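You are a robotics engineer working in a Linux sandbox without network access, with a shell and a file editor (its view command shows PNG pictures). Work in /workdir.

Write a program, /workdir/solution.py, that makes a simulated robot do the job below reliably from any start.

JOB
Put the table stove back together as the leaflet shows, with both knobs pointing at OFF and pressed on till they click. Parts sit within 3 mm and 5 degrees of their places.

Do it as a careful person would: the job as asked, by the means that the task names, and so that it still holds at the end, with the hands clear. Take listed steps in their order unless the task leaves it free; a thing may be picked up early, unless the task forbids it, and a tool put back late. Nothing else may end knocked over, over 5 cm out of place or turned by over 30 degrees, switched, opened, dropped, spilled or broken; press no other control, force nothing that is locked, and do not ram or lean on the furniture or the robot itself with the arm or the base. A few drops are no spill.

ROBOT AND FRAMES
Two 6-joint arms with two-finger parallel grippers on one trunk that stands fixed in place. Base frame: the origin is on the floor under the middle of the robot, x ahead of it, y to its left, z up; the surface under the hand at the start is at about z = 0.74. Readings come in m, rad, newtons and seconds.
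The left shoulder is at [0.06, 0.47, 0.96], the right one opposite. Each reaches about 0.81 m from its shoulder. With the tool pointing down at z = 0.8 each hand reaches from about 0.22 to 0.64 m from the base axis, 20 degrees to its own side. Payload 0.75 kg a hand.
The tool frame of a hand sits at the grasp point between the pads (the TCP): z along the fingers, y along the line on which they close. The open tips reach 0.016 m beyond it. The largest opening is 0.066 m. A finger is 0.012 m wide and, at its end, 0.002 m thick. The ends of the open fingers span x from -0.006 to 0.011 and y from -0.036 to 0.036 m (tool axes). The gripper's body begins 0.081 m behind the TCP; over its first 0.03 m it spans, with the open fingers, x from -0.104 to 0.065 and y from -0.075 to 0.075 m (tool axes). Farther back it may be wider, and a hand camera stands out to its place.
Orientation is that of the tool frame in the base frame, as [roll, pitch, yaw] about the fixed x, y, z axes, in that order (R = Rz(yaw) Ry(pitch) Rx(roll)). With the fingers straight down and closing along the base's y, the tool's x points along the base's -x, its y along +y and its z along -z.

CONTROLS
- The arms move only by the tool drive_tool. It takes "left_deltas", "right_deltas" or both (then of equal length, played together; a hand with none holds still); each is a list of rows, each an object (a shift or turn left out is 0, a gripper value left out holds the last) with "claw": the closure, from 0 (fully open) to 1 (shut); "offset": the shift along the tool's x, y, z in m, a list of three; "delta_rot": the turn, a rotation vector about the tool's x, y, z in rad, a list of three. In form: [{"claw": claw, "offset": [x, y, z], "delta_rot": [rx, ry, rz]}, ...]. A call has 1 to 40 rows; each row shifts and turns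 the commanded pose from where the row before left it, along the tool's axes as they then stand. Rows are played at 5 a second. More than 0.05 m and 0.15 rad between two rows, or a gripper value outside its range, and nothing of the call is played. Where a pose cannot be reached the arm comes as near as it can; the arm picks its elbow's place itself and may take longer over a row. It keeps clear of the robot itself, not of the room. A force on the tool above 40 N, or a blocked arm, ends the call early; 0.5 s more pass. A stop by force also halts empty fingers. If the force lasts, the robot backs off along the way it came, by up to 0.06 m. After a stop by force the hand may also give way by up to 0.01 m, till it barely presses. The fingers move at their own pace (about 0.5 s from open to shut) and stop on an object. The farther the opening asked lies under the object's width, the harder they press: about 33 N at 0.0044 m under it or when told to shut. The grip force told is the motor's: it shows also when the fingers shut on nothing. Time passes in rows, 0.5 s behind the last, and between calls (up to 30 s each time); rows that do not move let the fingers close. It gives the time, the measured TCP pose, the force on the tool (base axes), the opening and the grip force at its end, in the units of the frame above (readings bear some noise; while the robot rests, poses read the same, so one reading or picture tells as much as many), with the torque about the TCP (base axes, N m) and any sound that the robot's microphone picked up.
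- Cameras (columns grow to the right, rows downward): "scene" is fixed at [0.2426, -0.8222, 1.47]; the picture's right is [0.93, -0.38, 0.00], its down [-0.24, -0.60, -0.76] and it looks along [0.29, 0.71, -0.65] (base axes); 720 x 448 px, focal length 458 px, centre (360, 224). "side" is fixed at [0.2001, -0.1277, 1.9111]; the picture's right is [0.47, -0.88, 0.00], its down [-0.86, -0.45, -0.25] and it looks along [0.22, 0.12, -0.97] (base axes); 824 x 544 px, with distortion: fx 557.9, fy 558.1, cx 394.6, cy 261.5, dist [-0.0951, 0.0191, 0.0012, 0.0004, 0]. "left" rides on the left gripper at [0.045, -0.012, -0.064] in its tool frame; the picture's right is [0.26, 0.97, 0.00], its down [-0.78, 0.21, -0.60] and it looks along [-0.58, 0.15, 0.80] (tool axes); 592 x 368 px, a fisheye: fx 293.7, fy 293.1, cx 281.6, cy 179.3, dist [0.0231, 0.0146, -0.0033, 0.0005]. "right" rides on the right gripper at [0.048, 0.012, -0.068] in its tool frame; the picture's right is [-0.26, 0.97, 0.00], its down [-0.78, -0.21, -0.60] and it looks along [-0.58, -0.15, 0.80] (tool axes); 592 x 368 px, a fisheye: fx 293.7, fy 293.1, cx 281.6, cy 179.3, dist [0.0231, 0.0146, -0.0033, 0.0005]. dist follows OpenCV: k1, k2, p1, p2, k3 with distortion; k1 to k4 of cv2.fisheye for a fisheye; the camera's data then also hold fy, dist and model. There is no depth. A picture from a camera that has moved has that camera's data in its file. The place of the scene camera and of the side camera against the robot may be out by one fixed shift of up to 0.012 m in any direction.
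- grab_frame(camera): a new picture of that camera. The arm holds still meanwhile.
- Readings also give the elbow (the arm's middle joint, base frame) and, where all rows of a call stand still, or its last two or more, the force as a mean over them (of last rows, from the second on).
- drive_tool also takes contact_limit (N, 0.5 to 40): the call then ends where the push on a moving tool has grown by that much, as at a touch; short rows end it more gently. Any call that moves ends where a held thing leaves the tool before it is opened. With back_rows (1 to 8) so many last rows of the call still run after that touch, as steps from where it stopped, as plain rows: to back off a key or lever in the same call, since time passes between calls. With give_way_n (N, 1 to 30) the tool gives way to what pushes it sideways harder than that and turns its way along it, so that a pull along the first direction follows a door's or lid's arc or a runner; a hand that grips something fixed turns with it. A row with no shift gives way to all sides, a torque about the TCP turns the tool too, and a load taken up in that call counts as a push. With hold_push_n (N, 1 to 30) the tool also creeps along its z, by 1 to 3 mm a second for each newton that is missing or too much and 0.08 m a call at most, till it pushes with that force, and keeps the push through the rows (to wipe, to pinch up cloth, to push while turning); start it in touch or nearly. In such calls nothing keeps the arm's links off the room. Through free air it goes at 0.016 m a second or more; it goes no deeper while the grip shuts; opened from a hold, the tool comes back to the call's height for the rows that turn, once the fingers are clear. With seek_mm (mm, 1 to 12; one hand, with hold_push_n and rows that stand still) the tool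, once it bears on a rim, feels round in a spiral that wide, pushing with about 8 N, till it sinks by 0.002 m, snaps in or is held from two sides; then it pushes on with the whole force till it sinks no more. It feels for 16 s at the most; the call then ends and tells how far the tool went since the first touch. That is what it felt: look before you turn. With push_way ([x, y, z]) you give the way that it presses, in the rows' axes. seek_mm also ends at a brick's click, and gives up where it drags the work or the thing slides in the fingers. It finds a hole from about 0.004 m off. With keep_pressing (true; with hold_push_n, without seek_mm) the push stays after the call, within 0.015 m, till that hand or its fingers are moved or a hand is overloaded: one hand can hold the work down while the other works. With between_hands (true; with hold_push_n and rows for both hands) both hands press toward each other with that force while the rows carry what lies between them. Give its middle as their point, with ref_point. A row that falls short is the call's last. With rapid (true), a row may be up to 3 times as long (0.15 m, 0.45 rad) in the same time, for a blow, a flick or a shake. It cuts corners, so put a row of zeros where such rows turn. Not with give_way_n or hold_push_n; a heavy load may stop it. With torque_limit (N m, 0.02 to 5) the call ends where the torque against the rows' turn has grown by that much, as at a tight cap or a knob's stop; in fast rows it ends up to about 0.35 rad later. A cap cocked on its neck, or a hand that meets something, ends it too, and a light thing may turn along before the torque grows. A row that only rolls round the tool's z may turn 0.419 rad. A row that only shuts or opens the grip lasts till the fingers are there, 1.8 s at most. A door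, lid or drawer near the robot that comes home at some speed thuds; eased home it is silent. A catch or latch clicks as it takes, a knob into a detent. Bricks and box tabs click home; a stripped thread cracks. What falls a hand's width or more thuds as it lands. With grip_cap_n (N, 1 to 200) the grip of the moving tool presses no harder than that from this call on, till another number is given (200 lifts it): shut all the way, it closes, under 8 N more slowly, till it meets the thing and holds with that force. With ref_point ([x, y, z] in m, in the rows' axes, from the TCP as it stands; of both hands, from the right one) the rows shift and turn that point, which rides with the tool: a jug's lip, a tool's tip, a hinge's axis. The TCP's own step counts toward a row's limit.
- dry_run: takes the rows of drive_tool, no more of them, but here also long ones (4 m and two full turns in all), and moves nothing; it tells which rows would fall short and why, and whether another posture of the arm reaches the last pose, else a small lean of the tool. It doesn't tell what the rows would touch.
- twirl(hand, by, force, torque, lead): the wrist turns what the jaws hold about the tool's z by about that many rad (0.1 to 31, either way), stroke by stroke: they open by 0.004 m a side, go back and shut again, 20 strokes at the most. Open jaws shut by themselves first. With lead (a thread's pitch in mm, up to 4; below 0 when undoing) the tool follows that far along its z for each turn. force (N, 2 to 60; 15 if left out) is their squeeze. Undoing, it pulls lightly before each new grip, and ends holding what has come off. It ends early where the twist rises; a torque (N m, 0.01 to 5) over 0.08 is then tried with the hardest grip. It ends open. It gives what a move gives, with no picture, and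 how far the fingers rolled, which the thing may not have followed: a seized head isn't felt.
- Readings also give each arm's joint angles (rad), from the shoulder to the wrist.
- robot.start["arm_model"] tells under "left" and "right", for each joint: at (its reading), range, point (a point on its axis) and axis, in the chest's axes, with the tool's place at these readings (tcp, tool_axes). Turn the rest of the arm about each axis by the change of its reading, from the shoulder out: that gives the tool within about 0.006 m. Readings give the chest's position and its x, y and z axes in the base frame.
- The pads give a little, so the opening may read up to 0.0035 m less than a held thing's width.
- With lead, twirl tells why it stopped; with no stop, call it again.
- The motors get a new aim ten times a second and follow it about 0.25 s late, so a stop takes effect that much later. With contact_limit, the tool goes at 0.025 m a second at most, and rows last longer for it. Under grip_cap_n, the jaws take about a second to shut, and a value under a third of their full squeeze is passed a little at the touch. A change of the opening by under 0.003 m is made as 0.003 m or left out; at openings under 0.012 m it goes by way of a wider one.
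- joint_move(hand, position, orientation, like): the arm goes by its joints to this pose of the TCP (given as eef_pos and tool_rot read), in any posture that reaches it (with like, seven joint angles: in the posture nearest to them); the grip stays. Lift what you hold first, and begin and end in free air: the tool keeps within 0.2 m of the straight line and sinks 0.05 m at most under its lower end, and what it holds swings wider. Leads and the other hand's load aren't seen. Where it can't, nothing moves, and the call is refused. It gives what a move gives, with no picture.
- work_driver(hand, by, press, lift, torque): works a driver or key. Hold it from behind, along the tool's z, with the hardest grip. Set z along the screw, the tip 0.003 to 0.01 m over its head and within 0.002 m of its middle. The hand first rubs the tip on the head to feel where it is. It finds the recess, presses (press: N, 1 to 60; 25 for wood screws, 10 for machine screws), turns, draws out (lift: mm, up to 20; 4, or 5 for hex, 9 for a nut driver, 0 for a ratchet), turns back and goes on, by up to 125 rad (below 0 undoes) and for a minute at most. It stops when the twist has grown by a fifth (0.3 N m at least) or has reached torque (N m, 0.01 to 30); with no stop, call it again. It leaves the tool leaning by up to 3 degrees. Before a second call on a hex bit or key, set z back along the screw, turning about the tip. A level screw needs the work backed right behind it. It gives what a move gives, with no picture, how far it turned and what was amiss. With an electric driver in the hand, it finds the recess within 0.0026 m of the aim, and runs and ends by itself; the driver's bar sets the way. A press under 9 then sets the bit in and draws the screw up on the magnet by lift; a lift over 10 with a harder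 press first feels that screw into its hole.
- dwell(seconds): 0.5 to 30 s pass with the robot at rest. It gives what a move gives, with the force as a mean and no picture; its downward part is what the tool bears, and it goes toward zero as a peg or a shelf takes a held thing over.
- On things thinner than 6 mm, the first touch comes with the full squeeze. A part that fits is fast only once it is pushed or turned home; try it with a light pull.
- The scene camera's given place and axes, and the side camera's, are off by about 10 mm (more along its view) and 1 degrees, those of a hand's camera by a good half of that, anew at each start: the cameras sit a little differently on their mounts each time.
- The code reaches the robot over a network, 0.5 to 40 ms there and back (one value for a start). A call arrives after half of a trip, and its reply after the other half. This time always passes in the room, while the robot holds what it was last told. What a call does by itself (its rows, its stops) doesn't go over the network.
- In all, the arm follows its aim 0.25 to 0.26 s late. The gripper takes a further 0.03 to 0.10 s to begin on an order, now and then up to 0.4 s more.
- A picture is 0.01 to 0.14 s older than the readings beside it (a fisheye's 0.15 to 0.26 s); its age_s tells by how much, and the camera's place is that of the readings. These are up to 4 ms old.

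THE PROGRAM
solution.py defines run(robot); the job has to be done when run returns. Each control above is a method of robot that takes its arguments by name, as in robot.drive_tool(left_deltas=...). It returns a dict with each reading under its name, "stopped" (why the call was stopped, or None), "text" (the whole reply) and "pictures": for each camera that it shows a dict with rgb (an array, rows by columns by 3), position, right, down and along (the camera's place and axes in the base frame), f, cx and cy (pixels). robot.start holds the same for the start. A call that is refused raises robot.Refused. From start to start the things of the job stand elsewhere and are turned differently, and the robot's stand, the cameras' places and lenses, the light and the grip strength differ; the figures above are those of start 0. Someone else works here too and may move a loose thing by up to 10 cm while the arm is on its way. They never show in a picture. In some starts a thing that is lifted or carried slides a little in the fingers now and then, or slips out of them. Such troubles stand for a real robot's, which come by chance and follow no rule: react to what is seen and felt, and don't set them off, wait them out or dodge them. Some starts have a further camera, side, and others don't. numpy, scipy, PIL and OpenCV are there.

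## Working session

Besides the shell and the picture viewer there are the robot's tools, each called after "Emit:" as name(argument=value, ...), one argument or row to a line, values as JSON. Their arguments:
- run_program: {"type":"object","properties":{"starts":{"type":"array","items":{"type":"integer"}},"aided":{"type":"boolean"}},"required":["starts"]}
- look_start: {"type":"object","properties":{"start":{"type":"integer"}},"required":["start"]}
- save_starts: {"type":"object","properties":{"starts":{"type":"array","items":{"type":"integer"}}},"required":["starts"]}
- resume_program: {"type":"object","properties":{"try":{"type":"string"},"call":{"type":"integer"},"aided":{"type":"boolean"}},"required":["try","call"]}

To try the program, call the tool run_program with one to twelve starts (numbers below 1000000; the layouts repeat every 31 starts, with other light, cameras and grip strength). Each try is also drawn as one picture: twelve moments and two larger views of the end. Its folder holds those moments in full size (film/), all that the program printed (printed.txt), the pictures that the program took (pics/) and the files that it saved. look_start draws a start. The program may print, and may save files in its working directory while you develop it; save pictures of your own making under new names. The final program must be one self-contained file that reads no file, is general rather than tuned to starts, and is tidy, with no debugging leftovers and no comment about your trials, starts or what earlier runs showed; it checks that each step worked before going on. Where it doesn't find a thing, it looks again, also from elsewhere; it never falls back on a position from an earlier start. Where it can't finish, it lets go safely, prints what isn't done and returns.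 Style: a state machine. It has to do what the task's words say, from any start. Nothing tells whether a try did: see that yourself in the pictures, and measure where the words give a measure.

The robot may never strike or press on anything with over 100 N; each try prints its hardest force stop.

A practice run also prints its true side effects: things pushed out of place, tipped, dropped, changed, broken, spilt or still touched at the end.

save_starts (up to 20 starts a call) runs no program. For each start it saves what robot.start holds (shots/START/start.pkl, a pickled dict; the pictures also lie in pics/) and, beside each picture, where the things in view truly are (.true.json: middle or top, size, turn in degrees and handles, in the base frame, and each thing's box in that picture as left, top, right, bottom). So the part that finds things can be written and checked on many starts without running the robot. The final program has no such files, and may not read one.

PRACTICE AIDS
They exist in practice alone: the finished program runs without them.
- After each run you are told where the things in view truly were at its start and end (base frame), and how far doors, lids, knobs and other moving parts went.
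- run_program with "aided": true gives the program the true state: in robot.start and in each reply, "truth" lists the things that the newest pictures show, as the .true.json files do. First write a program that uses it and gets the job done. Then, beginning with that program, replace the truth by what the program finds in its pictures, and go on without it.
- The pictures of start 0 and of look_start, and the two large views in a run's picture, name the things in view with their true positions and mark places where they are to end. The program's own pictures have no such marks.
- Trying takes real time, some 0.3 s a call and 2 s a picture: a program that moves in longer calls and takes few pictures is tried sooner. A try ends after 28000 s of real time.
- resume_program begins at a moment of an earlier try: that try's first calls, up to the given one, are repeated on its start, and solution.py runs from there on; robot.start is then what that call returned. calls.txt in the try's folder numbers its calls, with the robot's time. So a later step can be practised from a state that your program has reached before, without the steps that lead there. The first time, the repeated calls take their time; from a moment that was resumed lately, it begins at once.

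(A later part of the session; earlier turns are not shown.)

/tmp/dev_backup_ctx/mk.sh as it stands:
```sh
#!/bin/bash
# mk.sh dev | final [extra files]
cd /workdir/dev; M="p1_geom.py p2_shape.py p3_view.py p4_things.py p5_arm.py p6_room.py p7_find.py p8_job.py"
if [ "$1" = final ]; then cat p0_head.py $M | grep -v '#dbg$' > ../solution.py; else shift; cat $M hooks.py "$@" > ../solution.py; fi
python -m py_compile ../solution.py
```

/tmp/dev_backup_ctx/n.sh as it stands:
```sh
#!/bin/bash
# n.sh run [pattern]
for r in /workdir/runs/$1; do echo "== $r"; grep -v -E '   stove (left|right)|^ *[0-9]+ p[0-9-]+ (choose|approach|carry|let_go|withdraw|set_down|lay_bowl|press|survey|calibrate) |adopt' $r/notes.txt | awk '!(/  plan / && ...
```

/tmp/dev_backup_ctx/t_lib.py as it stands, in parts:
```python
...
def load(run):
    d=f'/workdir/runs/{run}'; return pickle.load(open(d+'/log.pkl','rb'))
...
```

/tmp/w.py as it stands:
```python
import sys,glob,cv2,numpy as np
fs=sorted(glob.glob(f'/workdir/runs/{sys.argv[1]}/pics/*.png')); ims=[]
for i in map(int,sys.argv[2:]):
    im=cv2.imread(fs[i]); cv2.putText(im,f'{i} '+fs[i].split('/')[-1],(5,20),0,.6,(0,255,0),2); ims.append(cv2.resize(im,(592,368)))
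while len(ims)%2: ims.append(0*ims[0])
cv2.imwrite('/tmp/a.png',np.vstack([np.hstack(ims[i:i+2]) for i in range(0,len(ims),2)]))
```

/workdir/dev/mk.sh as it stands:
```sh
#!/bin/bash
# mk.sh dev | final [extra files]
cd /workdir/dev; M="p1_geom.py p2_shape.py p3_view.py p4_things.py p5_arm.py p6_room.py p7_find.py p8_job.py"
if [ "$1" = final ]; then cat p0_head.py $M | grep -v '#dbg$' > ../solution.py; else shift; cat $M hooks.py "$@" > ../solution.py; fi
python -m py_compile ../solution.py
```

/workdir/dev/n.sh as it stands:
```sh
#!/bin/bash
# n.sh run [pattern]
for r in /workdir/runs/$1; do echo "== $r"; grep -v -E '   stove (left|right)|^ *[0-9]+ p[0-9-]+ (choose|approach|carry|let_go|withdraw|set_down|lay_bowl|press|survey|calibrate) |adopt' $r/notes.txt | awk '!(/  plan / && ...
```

View /tmp/a.png

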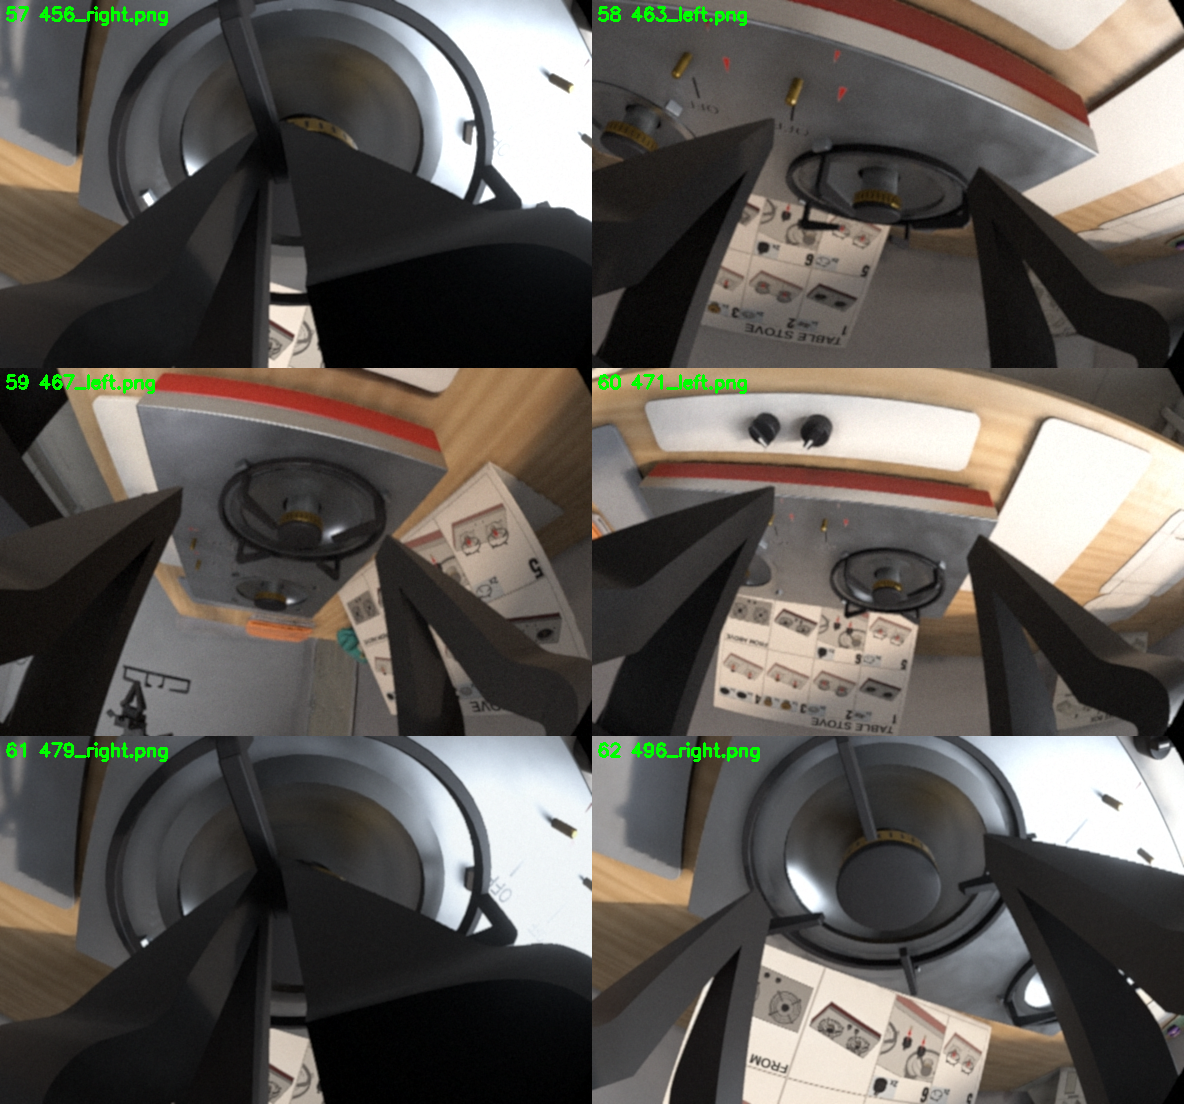

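```bash
cd /workdir/dev; python /tmp/w.py 083_start221 63 64 65 66 67 68; python - <<'E'
import json,glob
fs=sorted(glob.glob('/workdir/runs/083_start221/pics/*.json'))
for i in range(63,70): print(i,fs[i][-16:],json.load(open(fs[i]))['position'])
E
sed -n '448,485p' ../runs/083_start221/calls.txt | awk '{printf "%s %s %s | ", $1,$2,substr($4,1,5)}'
```

```text
63 s/503_right.json [0.3343, -0.0305, 0.9]
64 s/515_right.json [0.2095, -0.1066, 0.939]
65 s/519_right.json [0.3447, -0.2303, 0.9361]
66 cs/527_left.json [0.2235, 0.0224, 0.9545]
67 s/534_right.json [0.3809, -0.0657, 0.8959]
68 s/543_right.json [0.3806, -0.0697, 0.8905]
69 s/549_right.json [0.5006, -0.0737, 0.9416]
448 690.8 drive | 449 692.5 drive | 450 693.4 drive | 451 694.4 dwell | 452 694.4 grab_ | 453 695.4 drive | 454 698.4 drive | 455 701.3 drive | 456 702.2 drive | 457 703.2 dwell | 458 703.2 grab_ | 459 704.7 drive | 460 705.8 drive | 461 706.9 drive | 462 708.0 drive | 463 709.7 drive | 464 710.4 drive | 465 712.5 drive | 466 713.4 drive | 467 716.6 drive | 468 717.5 drive | 469 718.5 dwell | 470 718.5 grab_ | 471 723.2 drive | 472 724.1 drive | 473 725.1 dwell | 474 725.1 grab_ | 475 727.2 drive | 476 731.9 drive | 477 732.8 drive | 478 738.5 drive | 479 739.4 drive | 480 740.4 dwell | 481 740.4 grab_ | 482 742.8 drive | 483 748.5 drive | 484 749.4 drive | 485 755.9 drive | 
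```

View /tmp/a.png

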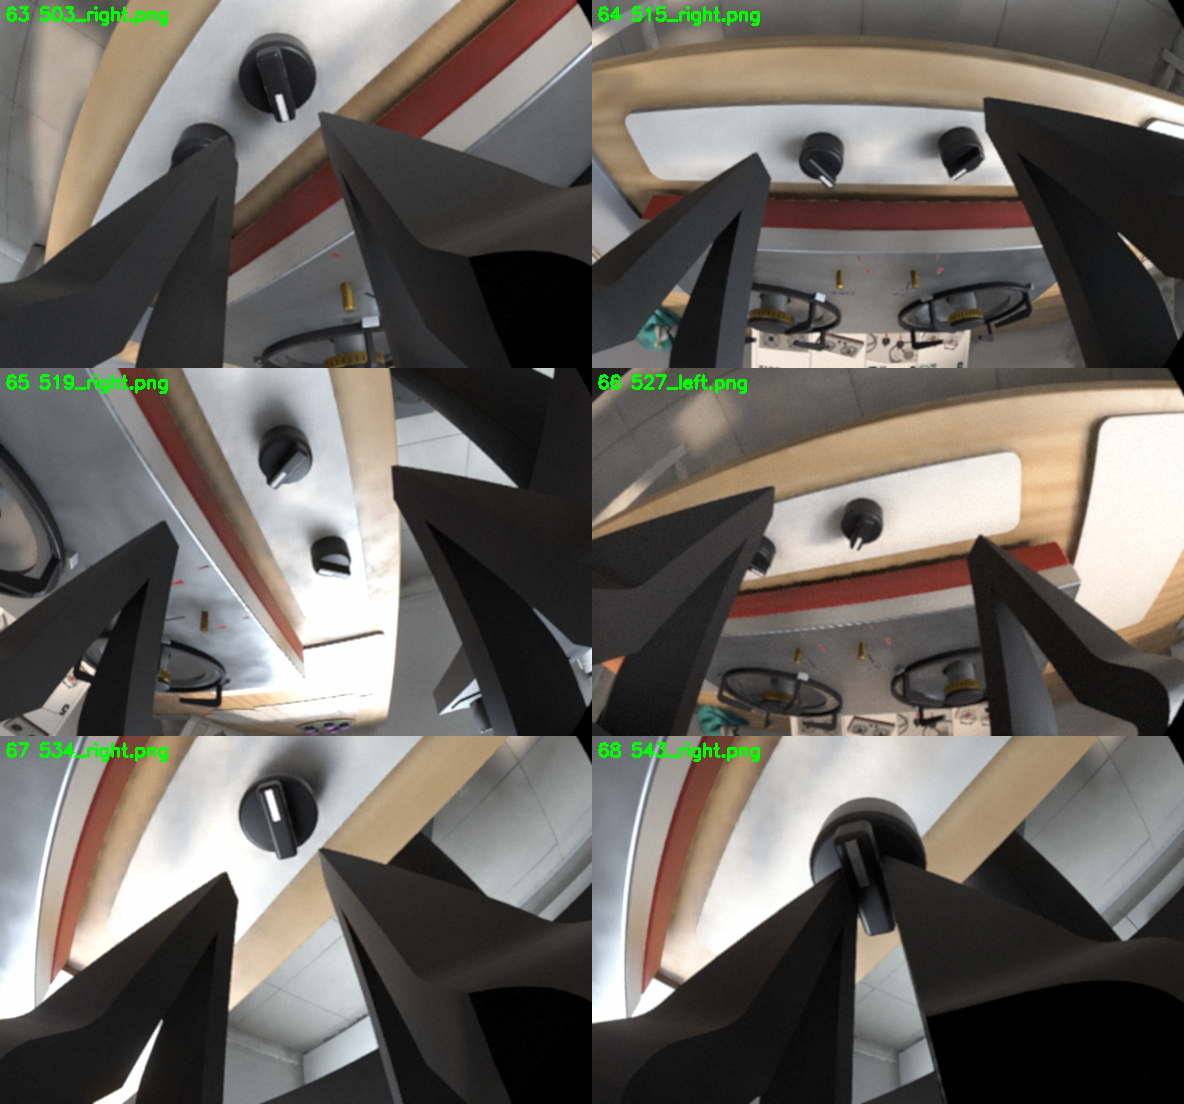

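```bash
cd /workdir/dev; cat > ../solution.py <<'E'
import numpy as np, cv2
def run(robot):
    s = robot.start
    print({k: s[k] for k in s if k.startswith('right') or k in ('stopped', 'heard')})
    r = robot.grab_frame(camera='right'); cv2.imwrite('r.png', r['pictures']['right']['rgb'][..., ::-1])
    print([(t['centre'], t['yaw'], t['tilt']) for t in r['truth'] if 'knob' in t['name']])
E
```

```text
(no output)
```

Emit:
resume_program(
  try="083_start221",
  call=463,
  aided=true,
)

```text
start 221: the program ran to its end; ended at 710 s after 1 calls; force stops 0; side effects: none; picture: runs/087_start221/film.png
truly, at the start (base frame, m): table stove middle [0.551, -0.085, 0.782], turned -90.0 degrees; drip bowl middle [0.341, 0.306, 0.757], turned -174.0 degrees; pan support middle [0.627, 0.313, 0.767], turned 28.0 degrees; small burner middle [0.359, 0.109, 0.768], turned 71.0 degrees; small burner cap middle [0.365, -0.01, 0.755], turned -90.0 degrees; drip bowl middle [0.443, -0.479, 0.757], turned -85.0 degrees; pan support middle [0.63, -0.461, 0.767], turned -40.0 degrees; large burner middle [0.361, -0.284, 0.768], turned 85.0 degrees; large burner cap middle [0.365, -0.19, 0.755], turned -90.0 degrees; stove knob middle [0.365, -0.069, 0.762], turned -125.0 degrees; stove knob middle [0.365, -0.131, 0.762], turned -55.0 degrees; narrow white board middle [0.365, -0.1, 0.744], turned -90.0 degrees; long grey board middle [0.543, -0.469, 0.744], turned -85.0 degrees; long white board middle [0.489, 0.28, 0.744], turned -90.0 degrees
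truly, at the end (base frame, m): table stove middle [0.551, -0.085, 0.782], turned -90.0 degrees; drip bowl middle [0.577, 0.035, 0.8], turned -46.0 degrees; pan support middle [0.578, 0.037, 0.827], turned -45.0 degrees; small burner middle [0.578, 0.037, 0.805], turned -20.0 degrees; small burner cap middle [0.578, 0.037, 0.826], turned -101.0 degrees; drip bowl middle [0.576, -0.207, 0.8], turned -145.0 degrees; pan support middle [0.576, -0.208, 0.827], turned 45.0 degrees; large burner middle [0.577, -0.208, 0.805], turned 65.0 degrees; large burner cap middle [0.577, -0.207, 0.826], turned -110.0 degrees; stove knob middle [0.355, -0.024, 0.762], turned -128.0 degrees; stove knob middle [0.365, -0.131, 0.762], turned -55.0 degrees; narrow white board middle [0.365, -0.1, 0.744], turned -90.0 degrees; white cake box right front ear middle [0.411, 0.549, 0.741], turned to -0.0 degrees (shut 90.0, open 0.0); white cake box inner wall middle [0.358, 0.66, 0.741], turned to -0.0 degrees (shut 90.0, open 0.0); white cake box wall top middle [0.385, 0.66, 0.741], turned to -0.0 degrees (shut 90.0, open 0.0); white cake box front wall middle [0.413, 0.66, 0.741], turned to -0.0 degrees (shut 90.0, open 0.0)
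truly, parts that move: white cake box right side turns from 90 (shut) to 0 (open) degrees: -0 at the start, -0 to -0 on the way, -0 at the end; white cake box right back ear turns from 90 (shut) to 0 (open) degrees: 0 at the start, 0 to 0 on the way, 0 at the end; white cake box right front ear turns from 90 (shut) to 0 (open) degrees: -0 at the start, -0 to -0 on the way, -0 at the end; white cake box inner wall turns from 90 (shut) to 0 (open) degrees: -0 at the start, -0 to -0 on the way, -0 at the end; white cake box wall top turns from 90 (shut) to 0 (open) degrees: -0 at the start, -0 to -0 on the way, -0 at the end; white cake box front wall turns from 90 (shut) to 0 (open) degrees: -0 at the start, -0 to -0 on the way, -0 at the end; white cake box right lid wing turns from 90 (shut) to 0 (open) degrees: 0 at the start, 0 to 0 on the way, 0 at the end
{'stopped': None, 'right_eef_pos': [0.3675, -0.0704, 0.7926], 'right_tool_rot': [3.136, 0.01, 2.428], 'right_contact_force': [0.1, 0.6, 3.5], 'right_moment': [-0.03, 0.12, -0.07], 'right_grip_width': 0.0255, 'right_gripper_force': 0.1, 'right_joint angles': [0.92, 0.73, 0.0, 1.37, -0.012, 1.037, 1.639], 'right_elbow': [0.208, -0.2759, 1.1441], "right joints allow a turn about the tool's z of": [1.396, -4.712]}
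[([0.355, -0.024, 0.762], -128.0, 0), ([0.365, -0.131, 0.762], -55.0, 0)]
```

View /workdir/runs/087_start221/r.png

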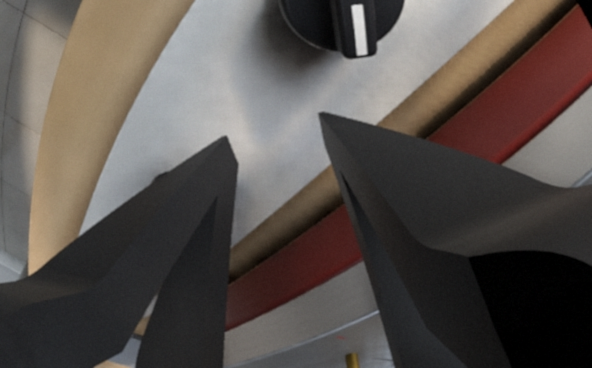

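```bash
cd /workdir/dev; ./mk.sh dev
```

```text
(no output)
```

Emit:
run_program(
  starts=[10,41,72,227,103,2],
  aided=true,
)

```text
start 10: the program ran to its end; ended at 845 s after 555 calls; force stops 0; side effects: none; picture: runs/088_start10/film.png
truly, at the start (base frame, m): table stove middle [0.66, -0.1, 0.782], turned -90.0 degrees; drip bowl middle [0.528, 0.289, 0.757], turned -88.0 degrees; pan support middle [0.742, 0.374, 0.766], turned 74.0 degrees; small burner middle [0.43, 0.135, 0.76], turned 89.0 degrees; small burner cap middle [0.431, 0.02, 0.755], turned 116.0 degrees; drip bowl middle [0.478, -0.535, 0.757], turned -6.0 degrees; pan support middle [0.698, -0.465, 0.767], turned -45.0 degrees; large burner middle [0.453, -0.301, 0.768], turned -45.0 degrees; large burner cap middle [0.519, -0.402, 0.755], turned -9.0 degrees; stove knob middle [0.465, -0.069, 0.762], turned -125.0 degrees; stove knob middle [0.465, -0.131, 0.762], turned -55.0 degrees; narrow white board middle [0.465, -0.1, 0.744], turned -90.0 degrees
truly, at the end (base frame, m): table stove middle [0.66, -0.1, 0.782], turned -90.0 degrees; drip bowl middle [0.685, 0.022, 0.8], turned -28.0 degrees; pan support middle [0.686, 0.022, 0.827], turned 45.0 degrees; small burner middle [0.686, 0.022, 0.805], turned 158.0 degrees; small burner cap middle [0.686, 0.023, 0.826], turned 166.0 degrees; drip bowl middle [0.686, -0.222, 0.8], turned 94.0 degrees; pan support middle [0.686, -0.222, 0.827], turned -45.0 degrees; large burner middle [0.686, -0.222, 0.805], turned 55.0 degrees; large burner cap middle [0.686, -0.222, 0.826], turned -79.0 degrees; stove knob middle [0.564, -0.067, 0.824], turned -90.0 degrees; stove knob middle [0.564, -0.133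, 0.824], turned -90.0 degrees; white cake box right front ear middle [0.511, 0.549, 0.741], turned to -0.0 degrees (shut 90.0, open 0.0); white cake box inner wall middle [0.458, 0.66, 0.741], turned to -0.0 degrees (shut 90.0, open 0.0); white cake box wall top middle [0.485, 0.66, 0.741], turned to -0.0 degrees (shut 90.0, open 0.0); white cake box front wall middle [0.513, 0.66, 0.741], turned to -0.0 degrees (shut 90.0, open 0.0); long grey board middle [0.61, -0.465, 0.744], turned -90.0 degrees
truly, parts that move: white cake box right side turns from 90 (shut) to 0 (open) degrees: -0 at the start, -0 to -0 on the way, -0 at the end; white cake box right front ear turns from 90 (shut) to 0 (open) degrees: -0 at the start, -0 to -0 on the way, -0 at the end; white cake box inner wall turns from 90 (shut) to 0 (open) degrees: -0 at the start, -0 to -0 on the way, -0 at the end; white cake box wall top turns from 90 (shut) to 0 (open) degrees: -0 at the start, -0 to -0 on the way, -0 at the end; white cake box front wall turns from 90 (shut) to 0 (open) degrees: -0 at the start, -0 to -0 on the way, -0 at the end; white cake box right back ear turns from 90 (shut) to 0 (open) degrees: 0 at the start, 0 to 0 on the way, 0 at the end; white cake box right lid wing turns from 90 (shut) to 0 (open) degrees: 0 at the start, 0 to 0 on the way, 0 at the end
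tries [2, 2, 1, 1, 2, 1, 1, 1, 1, 1] cpu 117

start 41: the program ran to its end; ended at 968 s after 623 calls; force stops 0; side effects: none; picture: runs/088_start41/film.png
truly, at the start (base frame, m): table stove middle [0.66, -0.1, 0.782], turned -90.0 degrees; drip bowl middle [0.528, 0.289, 0.757], turned -88.0 degrees; pan support middle [0.742, 0.374, 0.766], turned 74.0 degrees; small burner middle [0.43, 0.135, 0.76], turned 89.0 degrees; small burner cap middle [0.431, 0.02, 0.755], turned 116.0 degrees; drip bowl middle [0.478, -0.535, 0.757], turned -6.0 degrees; pan support middle [0.698, -0.465, 0.767], turned -45.0 degrees; large burner middle [0.453, -0.301, 0.768], turned -45.0 degrees; large burner cap middle [0.519, -0.402, 0.755], turned -9.0 degrees; stove knob middle [0.465, -0.069, 0.762], turned -125.0 degrees; stove knob middle [0.465, -0.131, 0.762], turned -55.0 degrees; long grey board middle [0.61, -0.465, 0.744], turned -90.0 degrees; narrow white board middle [0.465, -0.1, 0.744], turned -90.0 degrees
truly, at the end (base frame, m): table stove middle [0.66, -0.1, 0.782], turned -90.0 degrees; drip bowl middle [0.686, 0.022, 0.8], turned -30.0 degrees; pan support middle [0.687, 0.021, 0.827], turned 45.0 degrees; small burner middle [0.686, 0.022, 0.805], turned 162.0 degrees; small burner cap middle [0.685, 0.023, 0.826], turned 166.0 degrees; drip bowl middle [0.685, -0.221, 0.8], turned 96.0 degrees; pan support middle [0.686, -0.222, 0.827], turned 45.0 degrees; large burner middle [0.686, -0.222, 0.805], turned 42.0 degrees; large burner cap middle [0.686, -0.222, 0.826], turned 41.0 degrees; stove knob middle [0.564, -0.067, 0.824], turned -90.0 degrees; stove knob middle [0.564, -0.133, 0.824], turned -90.0 degrees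; white cake box right front ear middle [0.511, 0.549, 0.741], turned to -0.0 degrees (shut 90.0, open 0.0); white cake box inner wall middle [0.458, 0.66, 0.741], turned to -0.0 degrees (shut 90.0, open 0.0); white cake box wall top middle [0.485, 0.66, 0.741], turned to -0.0 degrees (shut 90.0, open 0.0); white cake box front wall middle [0.513, 0.66, 0.741], turned to -0.0 degrees (shut 90.0, open 0.0); long grey board middle [0.61, -0.465, 0.744], turned -90.0 degrees
truly, parts that move: white cake box right side turns from 90 (shut) to 0 (open) degrees: -0 at the start, -0 to -0 on the way, -0 at the end; white cake box right front ear turns from 90 (shut) to 0 (open) degrees: -0 at the start, -0 to -0 on the way, -0 at the end; white cake box inner wall turns from 90 (shut) to 0 (open) degrees: -0 at the start, -0 to -0 on the way, -0 at the end; white cake box wall top turns from 90 (shut) to 0 (open) degrees: -0 at the start, -0 to -0 on the way, -0 at the end; white cake box front wall turns from 90 (shut) to 0 (open) degrees: -0 at the start, -0 to -0 on the way, -0 at the end; white cake box right back ear turns from 90 (shut) to 0 (open) degrees: 0 at the start, 0 to 0 on the way, 0 at the end; white cake box right lid wing turns from 90 (shut) to 0 (open) degrees: 0 at the start, 0 to 0 on the way, 0 at the end
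tries [2, 2, 1, 1, 2, 2, 1, 1, 1, 1] cpu 133

start 72: the program ran to its end; ended at 932 s after 631 calls; force stops 0; side effects: none; picture: runs/088_start72/film.png
truly, at the start (base frame, m): table stove middle [0.66, -0.1, 0.782], turned -90.0 degrees; drip bowl middle [0.528, 0.289, 0.757], turned -88.0 degrees; pan support middle [0.742, 0.374, 0.766], turned 74.0 degrees; small burner middle [0.43, 0.135, 0.76], turned 89.0 degrees; small burner cap middle [0.431, 0.02, 0.755], turned 116.0 degrees; drip bowl middle [0.478, -0.535, 0.757], turned -6.0 degrees; pan support middle [0.698, -0.465, 0.767], turned -45.0 degrees; large burner middle [0.453, -0.301, 0.768], turned -45.0 degrees; large burner cap middle [0.519, -0.402, 0.755], turned -9.0 degrees; stove knob middle [0.465, -0.069, 0.762], turned -125.0 degrees; stove knob middle [0.465, -0.131, 0.762], turned -55.0 degrees; narrow white board middle [0.465, -0.1, 0.744], turned -90.0 degrees
truly, at the end (base frame, m): table stove middle [0.66, -0.1, 0.782], turned -90.0 degrees; drip bowl middle [0.686, 0.022, 0.8], turned -27.0 degrees; pan support middle [0.686, 0.021, 0.827], turned 45.0 degrees; small burner middle [0.686, 0.022, 0.805], turned 160.0 degrees; small burner cap middle [0.686, 0.023, 0.826], turned 177.0 degrees; drip bowl middle [0.686, -0.222, 0.8], turned 94.0 degrees; pan support middle [0.685, -0.221, 0.827], turned 45.0 degrees; large burner middle [0.686, -0.222, 0.805], turned 53.0 degrees; large burner cap middle [0.686, -0.222, 0.826], turned -79.0 degrees; stove knob middle [0.564, -0.067, 0.824], turned -89.0 degrees; stove knob middle [0.564, -0.133, 0.824], turned -90.0 degrees; white cake box right front ear middle [0.511, 0.549, 0.741],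 turned to -0.0 degrees (shut 90.0, open 0.0); white cake box inner wall middle [0.458, 0.66, 0.741], turned to -0.0 degrees (shut 90.0, open 0.0); white cake box wall top middle [0.485, 0.66, 0.741], turned to -0.0 degrees (shut 90.0, open 0.0); white cake box front wall middle [0.513, 0.66, 0.741], turned to -0.0 degrees (shut 90.0, open 0.0); long grey board middle [0.61, -0.465, 0.744], turned -90.0 degrees
truly, parts that move: white cake box right side turns from 90 (shut) to 0 (open) degrees: -0 at the start, -0 to -0 on the way, -0 at the end; white cake box right front ear turns from 90 (shut) to 0 (open) degrees: -0 at the start, -0 to -0 on the way, -0 at the end; white cake box inner wall turns from 90 (shut) to 0 (open) degrees: -0 at the start, -0 to -0 on the way, -0 at the end; white cake box wall top turns from 90 (shut) to 0 (open) degrees: -0 at the start, -0 to -0 on the way, -0 at the end; white cake box front wall turns from 90 (shut) to 0 (open) degrees: -0 at the start, -0 to -0 on the way, -0 at the end; white cake box right back ear turns from 90 (shut) to 0 (open) degrees: 0 at the start, 0 to 0 on the way, 0 at the end; white cake box right lid wing turns from 90 (shut) to 0 (open) degrees: 0 at the start, 0 to 0 on the way, 0 at the end
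tries [2, 2, 1, 1, 2, 1, 1, 1, 1, 1] cpu 115

start 227: the program ran to its end; ended at 868 s after 556 calls; force stops 0; side effects: none; picture: runs/088_start227/film.png
truly, at the start (base frame, m): table stove middle [0.66, -0.1, 0.782], turned -90.0 degrees; drip bowl middle [0.528, 0.289, 0.757], turned -88.0 degrees; pan support middle [0.742, 0.374, 0.766], turned 74.0 degrees; small burner middle [0.43, 0.135, 0.76], turned 89.0 degrees; small burner cap middle [0.431, 0.02, 0.755], turned 116.0 degrees; drip bowl middle [0.478, -0.535, 0.757], turned -6.0 degrees; pan support middle [0.698, -0.465, 0.767], turned -45.0 degrees; large burner middle [0.453, -0.301, 0.768], turned -45.0 degrees; large burner cap middle [0.519, -0.402, 0.755], turned -9.0 degrees; stove knob middle [0.465, -0.069, 0.762], turned -125.0 degrees; stove knob middle [0.465, -0.131, 0.762], turned -55.0 degrees; narrow white board middle [0.465, -0.1, 0.744], turned -90.0 degrees; long white board middle [0.628, 0.292, 0.744], turned -88.0 degrees
truly, at the end (base frame, m): table stove middle [0.66, -0.1, 0.782], turned -90.0 degrees; drip bowl middle [0.685, 0.022, 0.8], turned -164.0 degrees; pan support middle [0.687, 0.022, 0.827], turned 45.0 degrees; small burner middle [0.686, 0.022, 0.805], turned 30.0 degrees; small burner cap middle [0.685, 0.022, 0.826], turned 166.0 degrees; drip bowl middle [0.686, -0.222, 0.8], turned 96.0 degrees; pan support middle [0.687, -0.222, 0.827], turned 45.0 degrees; large burner middle [0.686, -0.222, 0.805], turned 54.0 degrees; large burner cap middle [0.686, -0.222, 0.826], turned -80.0 degrees; stove knob middle [0.564, -0.067, 0.824], turned -90.0 degrees; stove knob middle [0.564, -0.133, 0.824], turned -90.0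 degrees; white cake box right front ear middle [0.511, 0.549, 0.741], turned to -0.0 degrees (shut 90.0, open 0.0); white cake box inner wall middle [0.458, 0.66, 0.741], turned to -0.0 degrees (shut 90.0, open 0.0); white cake box wall top middle [0.485, 0.66, 0.741], turned to -0.0 degrees (shut 90.0, open 0.0); white cake box front wall middle [0.513, 0.66, 0.741], turned to -0.0 degrees (shut 90.0, open 0.0); long grey board middle [0.61, -0.465, 0.744], turned -90.0 degrees
truly, parts that move: white cake box right side turns from 90 (shut) to 0 (open) degrees: -0 at the start, -0 to -0 on the way, -0 at the end; white cake box right front ear turns from 90 (shut) to 0 (open) degrees: -0 at the start, -0 to -0 on the way, -0 at the end; white cake box inner wall turns from 90 (shut) to 0 (open) degrees: -0 at the start, -0 to -0 on the way, -0 at the end; white cake box wall top turns from 90 (shut) to 0 (open) degrees: -0 at the start, -0 to -0 on the way, -0 at the end; white cake box front wall turns from 90 (shut) to 0 (open) degrees: -0 at the start, -0 to -0 on the way, -0 at the end; white cake box right back ear turns from 90 (shut) to 0 (open) degrees: 0 at the start, 0 to 0 on the way, 0 at the end; white cake box right lid wing turns from 90 (shut) to 0 (open) degrees: 0 at the start, 0 to 0 on the way, 0 at the end
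tries [2, 2, 2, 1, 2, 1, 1, 1, 1, 1] cpu 122

start 103: the program ran to its end; ended at 853 s after 571 calls; force stops 0; side effects: none; picture: runs/088_start103/film.png
truly, at the start (base frame, m): table stove middle [0.66, -0.1, 0.782], turned -90.0 degrees; drip bowl middle [0.528, 0.289, 0.757], turned -88.0 degrees; pan support middle [0.742, 0.374, 0.766], turned 74.0 degrees; small burner middle [0.43, 0.135, 0.76], turned 89.0 degrees; small burner cap middle [0.431, 0.02, 0.755], turned 116.0 degrees; drip bowl middle [0.478, -0.535, 0.757], turned -6.0 degrees; pan support middle [0.698, -0.465, 0.767], turned -45.0 degrees; large burner middle [0.453, -0.301, 0.768], turned -45.0 degrees; large burner cap middle [0.519, -0.402, 0.755], turned -9.0 degrees; stove knob middle [0.465, -0.069, 0.762], turned -125.0 degrees; stove knob middle [0.465, -0.131, 0.762], turned -55.0 degrees; narrow white board middle [0.465, -0.1, 0.744], turned -90.0 degrees; long white board middle [0.628, 0.292, 0.744], turned -88.0 degrees
truly, at the end (base frame, m): table stove middle [0.66, -0.1, 0.782], turned -90.0 degrees; drip bowl middle [0.685, 0.022, 0.8], turned -29.0 degrees; pan support middle [0.686, 0.022, 0.827], turned 45.0 degrees; small burner middle [0.686, 0.022, 0.805], turned 27.0 degrees; small burner cap middle [0.685, 0.023, 0.826], turned 166.0 degrees; drip bowl middle [0.685, -0.222, 0.8], turned 98.0 degrees; pan support middle [0.685, -0.222, 0.827], turned 45.0 degrees; large burner middle [0.686, -0.222, 0.805], turned 54.0 degrees; large burner cap middle [0.686, -0.223, 0.826], turned -79.0 degrees; stove knob middle [0.564, -0.067, 0.824], turned -90.0 degrees; stove knob middle [0.564, -0.133, 0.824], turned -90.0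 degrees; white cake box right front ear middle [0.511, 0.549, 0.741], turned to -0.0 degrees (shut 90.0, open 0.0); white cake box inner wall middle [0.458, 0.66, 0.741], turned to -0.0 degrees (shut 90.0, open 0.0); white cake box wall top middle [0.485, 0.66, 0.741], turned to -0.0 degrees (shut 90.0, open 0.0); white cake box front wall middle [0.513, 0.66, 0.741], turned to -0.0 degrees (shut 90.0, open 0.0); long grey board middle [0.61, -0.465, 0.744], turned -90.0 degrees
truly, parts that move: white cake box right side turns from 90 (shut) to 0 (open) degrees: -0 at the start, -0 to -0 on the way, -0 at the end; white cake box right front ear turns from 90 (shut) to 0 (open) degrees: -0 at the start, -0 to -0 on the way, -0 at the end; white cake box inner wall turns from 90 (shut) to 0 (open) degrees: -0 at the start, -0 to -0 on the way, -0 at the end; white cake box wall top turns from 90 (shut) to 0 (open) degrees: -0 at the start, -0 to -0 on the way, -0 at the end; white cake box front wall turns from 90 (shut) to 0 (open) degrees: -0 at the start, -0 to -0 on the way, -0 at the end; white cake box right back ear turns from 90 (shut) to 0 (open) degrees: 0 at the start, 0 to 0 on the way, 0 at the end; white cake box right lid wing turns from 90 (shut) to 0 (open) degrees: 0 at the start, 0 to 0 on the way, 0 at the end
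tries [2, 2, 2, 1, 2, 1, 1, 1, 1, 1] cpu 127

start 2: the program ran to its end; ended at 902 s after 585 calls; force stops 0; side effects: none; picture: runs/088_start2/film.png
truly, at the start (base frame, m): table stove middle [0.61, -0.05, 0.782], turned -90.0 degrees; drip bowl middle [0.479, 0.446, 0.757], turned -162.0 degrees; pan support middle [0.753, 0.387, 0.765], turned 125.0 degrees; small burner middle [0.407, 0.186, 0.76], turned 140.0 degrees; small burner cap middle [0.366, 0.051, 0.751], turned -133.0 degrees; drip bowl middle [0.46, -0.415, 0.757], turned -90.0 degrees; pan support middle [0.648, -0.415, 0.767], turned -45.0 degrees; large burner middle [0.403, -0.298, 0.766], turned -151.0 degrees; large burner cap middle [0.415, -0.14, 0.755], turned -90.0 degrees; stove knob middle [0.415, -0.019, 0.762], turned -125.0 degrees; stove knob middle [0.415, -0.081, 0.762], turned -55.0 degrees; narrow white board middle [0.415, -0.05, 0.744], turned -90.0 degrees; long white board middle [0.599, 0.339, 0.744], turned -99.0 degrees
truly, at the end (base frame, m): table stove middle [0.61, -0.05, 0.782], turned -90.0 degrees; drip bowl middle [0.636, 0.072, 0.8], turned 59.0 degrees; pan support middle [0.635, 0.073, 0.827], turned 45.0 degrees; small burner middle [0.636, 0.072, 0.805], turned -45.0 degrees; small burner cap middle [0.635, 0.072, 0.826], turned 4.0 degrees; drip bowl middle [0.637, -0.171, 0.8], turned -135.0 degrees; pan support middle [0.635, -0.171, 0.827], turned -45.0 degrees; large burner middle [0.637, -0.172, 0.805], turned -15.0 degrees; large burner cap middle [0.636, -0.172, 0.826], turned 0.0 degrees; stove knob middle [0.514, -0.017, 0.824], turned -90.0 degrees; stove knob middle [0.514, -0.083, 0.824], turned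 -90.0 degrees; white cake box right front ear middle [0.461, 0.6, 0.741], turned to -0.0 degrees (shut 90.0, open 0.0); long grey board middle [0.56, -0.415, 0.744], turned -90.0 degrees; white cake box inner wall middle [0.408, 0.71, 0.741], turned to -0.0 degrees (shut 90.0, open 0.0); white cake box wall top middle [0.435, 0.71, 0.741], turned to -0.0 degrees (shut 90.0, open 0.0); white cake box front wall middle [0.462, 0.71, 0.741], turned to -0.0 degrees (shut 90.0, open 0.0)
truly, parts that move: white cake box right side turns from 90 (shut) to 0 (open) degrees: -0 at the start, -0 to -0 on the way, -0 at the end; white cake box right back ear turns from 90 (shut) to 0 (open) degrees: 0 at the start, 0 to 0 on the way, 0 at the end; white cake box right front ear turns from 90 (shut) to 0 (open) degrees: -0 at the start, -0 to -0 on the way, -0 at the end; white cake box inner wall turns from 90 (shut) to 0 (open) degrees: -0 at the start, -0 to -0 on the way, -0 at the end; white cake box wall top turns from 90 (shut) to 0 (open) degrees: -0 at the start, -0 to -0 on the way, -0 at the end; white cake box front wall turns from 90 (shut) to 0 (open) degrees: -0 at the start, -0 to -0 on the way, -0 at the end; white cake box right lid wing turns from 90 (shut) to 0 (open) degrees: 0 at the start, 0 to 0 on the way, 0 at the end
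tries [2, 2, 2, 1, 1, 1, 1, 1, 1, 1] cpu 129
```

```bash
cd /workdir/dev; ./n.sh '088_*' 'TROUBLE|sought|lift_off|NO PLAN|SLIP' | cut -c1-170; for d in ../runs/088_*; do echo $d; grep -A14 -m1 'take left small burner' $d/notes.txt | grep -E 'down|rest|after' | cut -c1-170;  grep -A14 -m1 'take left small cap' $d/notes.txt | grep -E 'down|rest|after' | cut -c1-170; done; grep -h arrived ../runs/088_*/notes.txt | sed 's/.*arrived//' | awk '{print}' | head -60 | paste - - 
```

```text
== /workdir/runs/088_start10
== /workdir/runs/088_start103
== /workdir/runs/088_start2
p63 sought [0.7 1.3 0.6] [9.3 12.9 3.5]
== /workdir/runs/088_start227
p64 sought [1.1 0.3 -0.2] [10.4 9.4 3.3]
p68 sought [0.6 0.4 0.5] [10.3 6.9 3.9]
== /workdir/runs/088_start41
p53 sought [1. -0.3 0.9] [10.4 3.3 0.7]
== /workdir/runs/088_start72
p64 sought [1. 0. 0.2] [6.3 6.2 2.9]
../runs/088_start10
  396 p37 set_down left small burner
  410 p37   down [-0.6  0.3 -0.3] (1.7,1.4,14.2)F2 (-0.8,-2.1,11.7)F2 (-0.5,-0.5,4.6)F4 (0.1,-0.3,2.6)F4 (0.2,-0.5,1.5)F3
  410 p37   rest [ 0.2 -0.5  1.5]
  417 p38   after q0.91/42 [ 1.6 -1.7 -0.4] tilt 0.7 yaw -40.0 TRUE [ 0.8 -0.4 -0.5] tilt 0 yaw -111 z -23
  518 p45 set_down left small cap
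  522 p45   down [-0.   0.2  1.3] (-0.7,0.1,-0.0)F4
  522 p45   rest [-0.7  0.1 -0. ]
  528 p46   after q0.44/32 [-1.6  1.3 -3.1] tilt 9.0 yaw -40.0 TRUE [-0.2  0.6 -0. ] tilt 0 yaw -104 z 11
../runs/088_start103
  380 p38 set_down left small burner
  391 p38   down [-0.3  0.1  0.6] (0.8,-0.3,10.0)F3 (0.3,0.4,6.7)F1 (-0.3,-0.3,2.1)F3
  391 p38   rest [-0.3 -0.3  2.1]
  397 p39   after q0.88/42 [ 2.6 -1.6 -0.9] tilt 0.5 yaw -40.0 TRUE [ 0.8 -0.4 -0.5] tilt 0 yaw 117 z -23
  508 p46 set_down left small cap
  514 p46   down [-0.5  0.3 -1. ] (-0.4,-0.3,4.2)F3 (-0.3,-0.3,-0.2)F3
  514 p46   rest [-0.3 -0.3 -0.2]
  520 p47   after q0.48/32 [-8.5  5.3  0.1] tilt 6.0 yaw -40.1 TRUE [-0.2  0.6 -0. ] tilt 0 yaw -104 z 11
../runs/088_start2
  369 p35 set_down left small burner
  372 p35   down [ 0.2  0.5 -0.7] (0.5,0.2,0.9)F3
  372 p35   rest [0.5 0.2 0.9]
  379 p36   after q0.89/63 [-0.8 -0.8 -0.7] tilt 0.2 yaw -100.5 TRUE [ 0.   1.  -0.5] tilt 0 yaw 5 z 0
  561 p47 set_down left small cap
  566 p47   down [-0.1  0.2 -0.9] (-0.4,0.8,4.2)F3 (-0.7,-0.1,-0.2)F2
  566 p47   rest [-0.7 -0.1 -0.2]
  574 p48   after q0.70/51 [-0.7 -0.1 -0. ] tilt 0.5 yaw -30.0 TRUE [-0.2 -0.4 -0. ] tilt 0 yaw 94 z 11
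../runs/088_start227
  381 p38 set_down left small burner
  392 p38   down [ 0.3  0.2 -0.2] (0.7,-1.4,13.9)F2 (-0.5,-0.1,7.2)F2 (0.8,-0.7,6.9)F3 (0.3,-1.6,5.9)F3 (-0.7,-0.5,-1.7)F4
  395 p38   rest [-0.  -0.6  0.4]
  402 p39   after q0.91/43 [ 1.9 -2.2 -0.4] tilt 0.7 yaw -40.0 TRUE [ 0.8 -0.4 -0.5] tilt 0 yaw 120 z -23
  505 p46 set_down left small cap
  510 p46   down [ 0.4  0.5 -0.6] (-1.6,-0.5,2.6)F4 (-0.3,-0.6,-0.3)F5
  510 p46   rest [-0.3 -0.6 -0.3]
  517 p47   after q0.45/33 [-3.8  3.  -2. ] tilt 8.1 yaw -39.9 TRUE [-0.2 -0.4 -0. ] tilt 0 yaw -104 z 11
../runs/088_start41
  371 p36 set_down left small burner
  387 p36   down [-0.  -0.2 -1. ] (1.3,-3.1,16.3)F3 (-1.1,0.3,5.4)F-9 (0.5,-0.0,4.1)F4 (0.1,-0.4,2.4)F5
  387 p36   rest [ 0.1 -0.4  2.4]
  393 p37   after q1.00/62 [ 2.2 -0.7 -0.9] tilt 0.9 yaw -40.0 TRUE [ 0.8 -0.4 -0.5] tilt 0 yaw -108 z -23
  499 p44 set_down left small cap
  509 p44   down [-0.3 -0.3  1. ] (2.1,-1.1,8.3)F2 (-0.7,-0.1,0.4)F1
  509 p44   rest [-0.7 -0.1  0.4]
  515 p45   after q0.48/35 [-7.   5.4 -0.6] tilt 7.7 yaw -40.0 TRUE [-0.2  0.6 -0. ] tilt 0 yaw -104 z 11
../runs/088_start72
  411 p38 set_down left small burner
  424 p38   down [ 0.5  0.6 -0.1] (0.8,-0.9,16.1)F5 (-2.2,-1.9,12.1)F5 (0.5,1.0,7.9)F7 (0.7,0.2,2.1)F6
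  424 p38   rest [0.7 0.2 2.1]
  430 p39   after q0.94/47 [ 2.8 -1.  -0.6] tilt 0.5 yaw -30.0 TRUE [ 0.8 -0.4 -0.5] tilt 0 yaw -109 z -23
  548 p46 set_down left small cap
  558 p46   down [-0.5  0.4  0.9] (-0.3,-0.3,2.9)F0 (-0.2,-1.0,2.7)F1 (0.1,-0.7,2.2)F6
  558 p46   rest [ 0.1 -0.7  2.2]
  564 p47   after q0.40/29 [-5.8  2.6 -2.2] tilt 8.3 yaw -30.1 TRUE [ 0.8  0.6 -0. ] tilt 0 yaw -93 z 11
 [ 1.3  0.4 -0.7] [0.6 0.4 4. ]	 [-3.7 -2.7 -2.6] [1.4 0.3 3.1]
 [-0.2  0.2 -0.5] [-7.   4.4  5.6]	 [ 0.6  0.1 -0.1] [1.4 2.  2.6]
 [-0.   0.2 -0.2] [-7.2  7.1  4.5]	 [ 0.2  0.  -0.7] [-2.9 -0.5  3.5]
 [ 0.6 -0.1 -0.4] [-9.5  0.2  5.4]	 [1.7 1.  0.1] [-13.    1.5   3. ]
 [ 0.7 -1.1 -1.2] [-2.6 -2.5  2.8]	 [-0.7 -0.3 -1.3] [-8.2 -4.7  3.2]
 [ 0.9 -0.8 -1.3] [-2.   0.6  3. ]	 [-0.5 -0.3 -0.7] [-1.1 -0.2  2.8]
 [ 1.8 -1.6  1.1] [-4.7  6.8  5.1]	 [ 0.1 -0.7 -0.8] [0.9 1.  3. ]
 [-0.5  0.5  0.1] [-7.   7.6  4.3]	 [-1.  -0.1 -1.4] [ 0.3 -0.4  2.3]
 [-1.  -0.5 -0.3] [-12.5   1.1   4. ]	 [ 0.1  0.2 -0. ] [-14.5  -0.4   2.5]
 [1.9 0.5 0.5] [-5.5 -5.2  4.2]	 [1.9 0.4 0.3] [-7.5 -5.9  2.3]
 [-2.7  3.  -3.5] [ 2.5 -0.6  2.9]	 [-0.7  0.8 -0.6] [ 0.3 -0.9  2.3]
 [ 0.8 -0.9  0.1] [-6.2  3.3  4. ]	 [ 1.2 -0.9 -0.8] [-9.   4.7  2.4]
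 [1.9 0.5 1. ] [ 1.9 -1.3  4. ]	 [-4.1  1.3 -3.8] [ 1.8 -1.1  3.2]
 [ 1.8 -1.3  0.6] [0.1 0.6 3.3]	 [ 1.9  0.3 -0.3] [-18.8   4.6   2.9]
 [1.1 0.9 0.3] [-8.9 -0.8  2.6]	 [-0.   0.1 -1.9] [0.5 1.8 3. ]
 [ 1.7 -0.3 -1.3] [-4.1 -5.   2.2]	 [ 0.3 -0.1 -1.3] [-7.7  6.   3.2]
 [-1.  -2.1 -0.3] [ 1.  -0.2  3.3]	 [ 0.9 -0.8  0.1] [-4.9  7.4  4. ]
 [-0.1  0.3  0.3] [-1.2  0.   2.5]	 [-0.9 -1.7 -0.4] [-7.4  6.8  4.2]
 [-1.6  0.1 -2.1] [ 2.1 -0.6  2.5]	 [-0.9 -2.3  0.9] [-13.8   2.2   3.6]
 [ 0.3 -1.5 -1.2] [-13.1  -2.6   3. ]	 [ 0.8  0.7 -0. ] [-7.4 -8.3  2.3]
 [-0.3 -0.9 -3.6] [-7.4 -6.2  2.4]	 [ 1.5 -1.4  1.5] [-1.1  1.1  4.2]
 [ 0.9 -1.1 -0.2] [-3.9  0.1  2.8]	 [-0.3  0.2 -1.7] [-4.7  3.1  4.2]
 [-0.8 -0.6 -1.7] [-1.3  0.1  2.5]	 [ 1.1 -0.3 -0.2] [-9.2  7.8  4. ]
 [-0.   1.1 -1.4] [-5.1 -1.   3.3]	 [ 0.7 -3.2 -1.9] [-11.9   1.2   4.2]
 [-0.4 -0.8  0.1] [-12.8  -1.3   2.4]	 [-0.3  0.3 -1.6] [-0.3  2.   2.9]
 [ 0.6  0.5 -0.2] [-7.  -4.5  2.9]	 [-2.1 -0.5 -0.3] [-4.1  0.5  3.5]
 [-1.7 -2.7 -0.4] [1.3 1.3 2.3]	 [ 1.2 -1.3 -1.2] [-6.3  3.4  4.7]
 [ 1.  -1.7 -1.1] [1.4 0.8 2.8]	 [ 2.5  0.2 -2.6] [-7.6  6.1  5. ]
 [1.4 0.9 0.1] [-7.4  0.1  4.6]	 [-0.3 -2.6 -1. ] [-12.1   1.5   4.8]
 [-0.6 -1.5  0.1] [-12.3  -1.4   3.1]	 [ 1.2 -0.2 -3.6] [ -9.3 -10.    3.8]
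```

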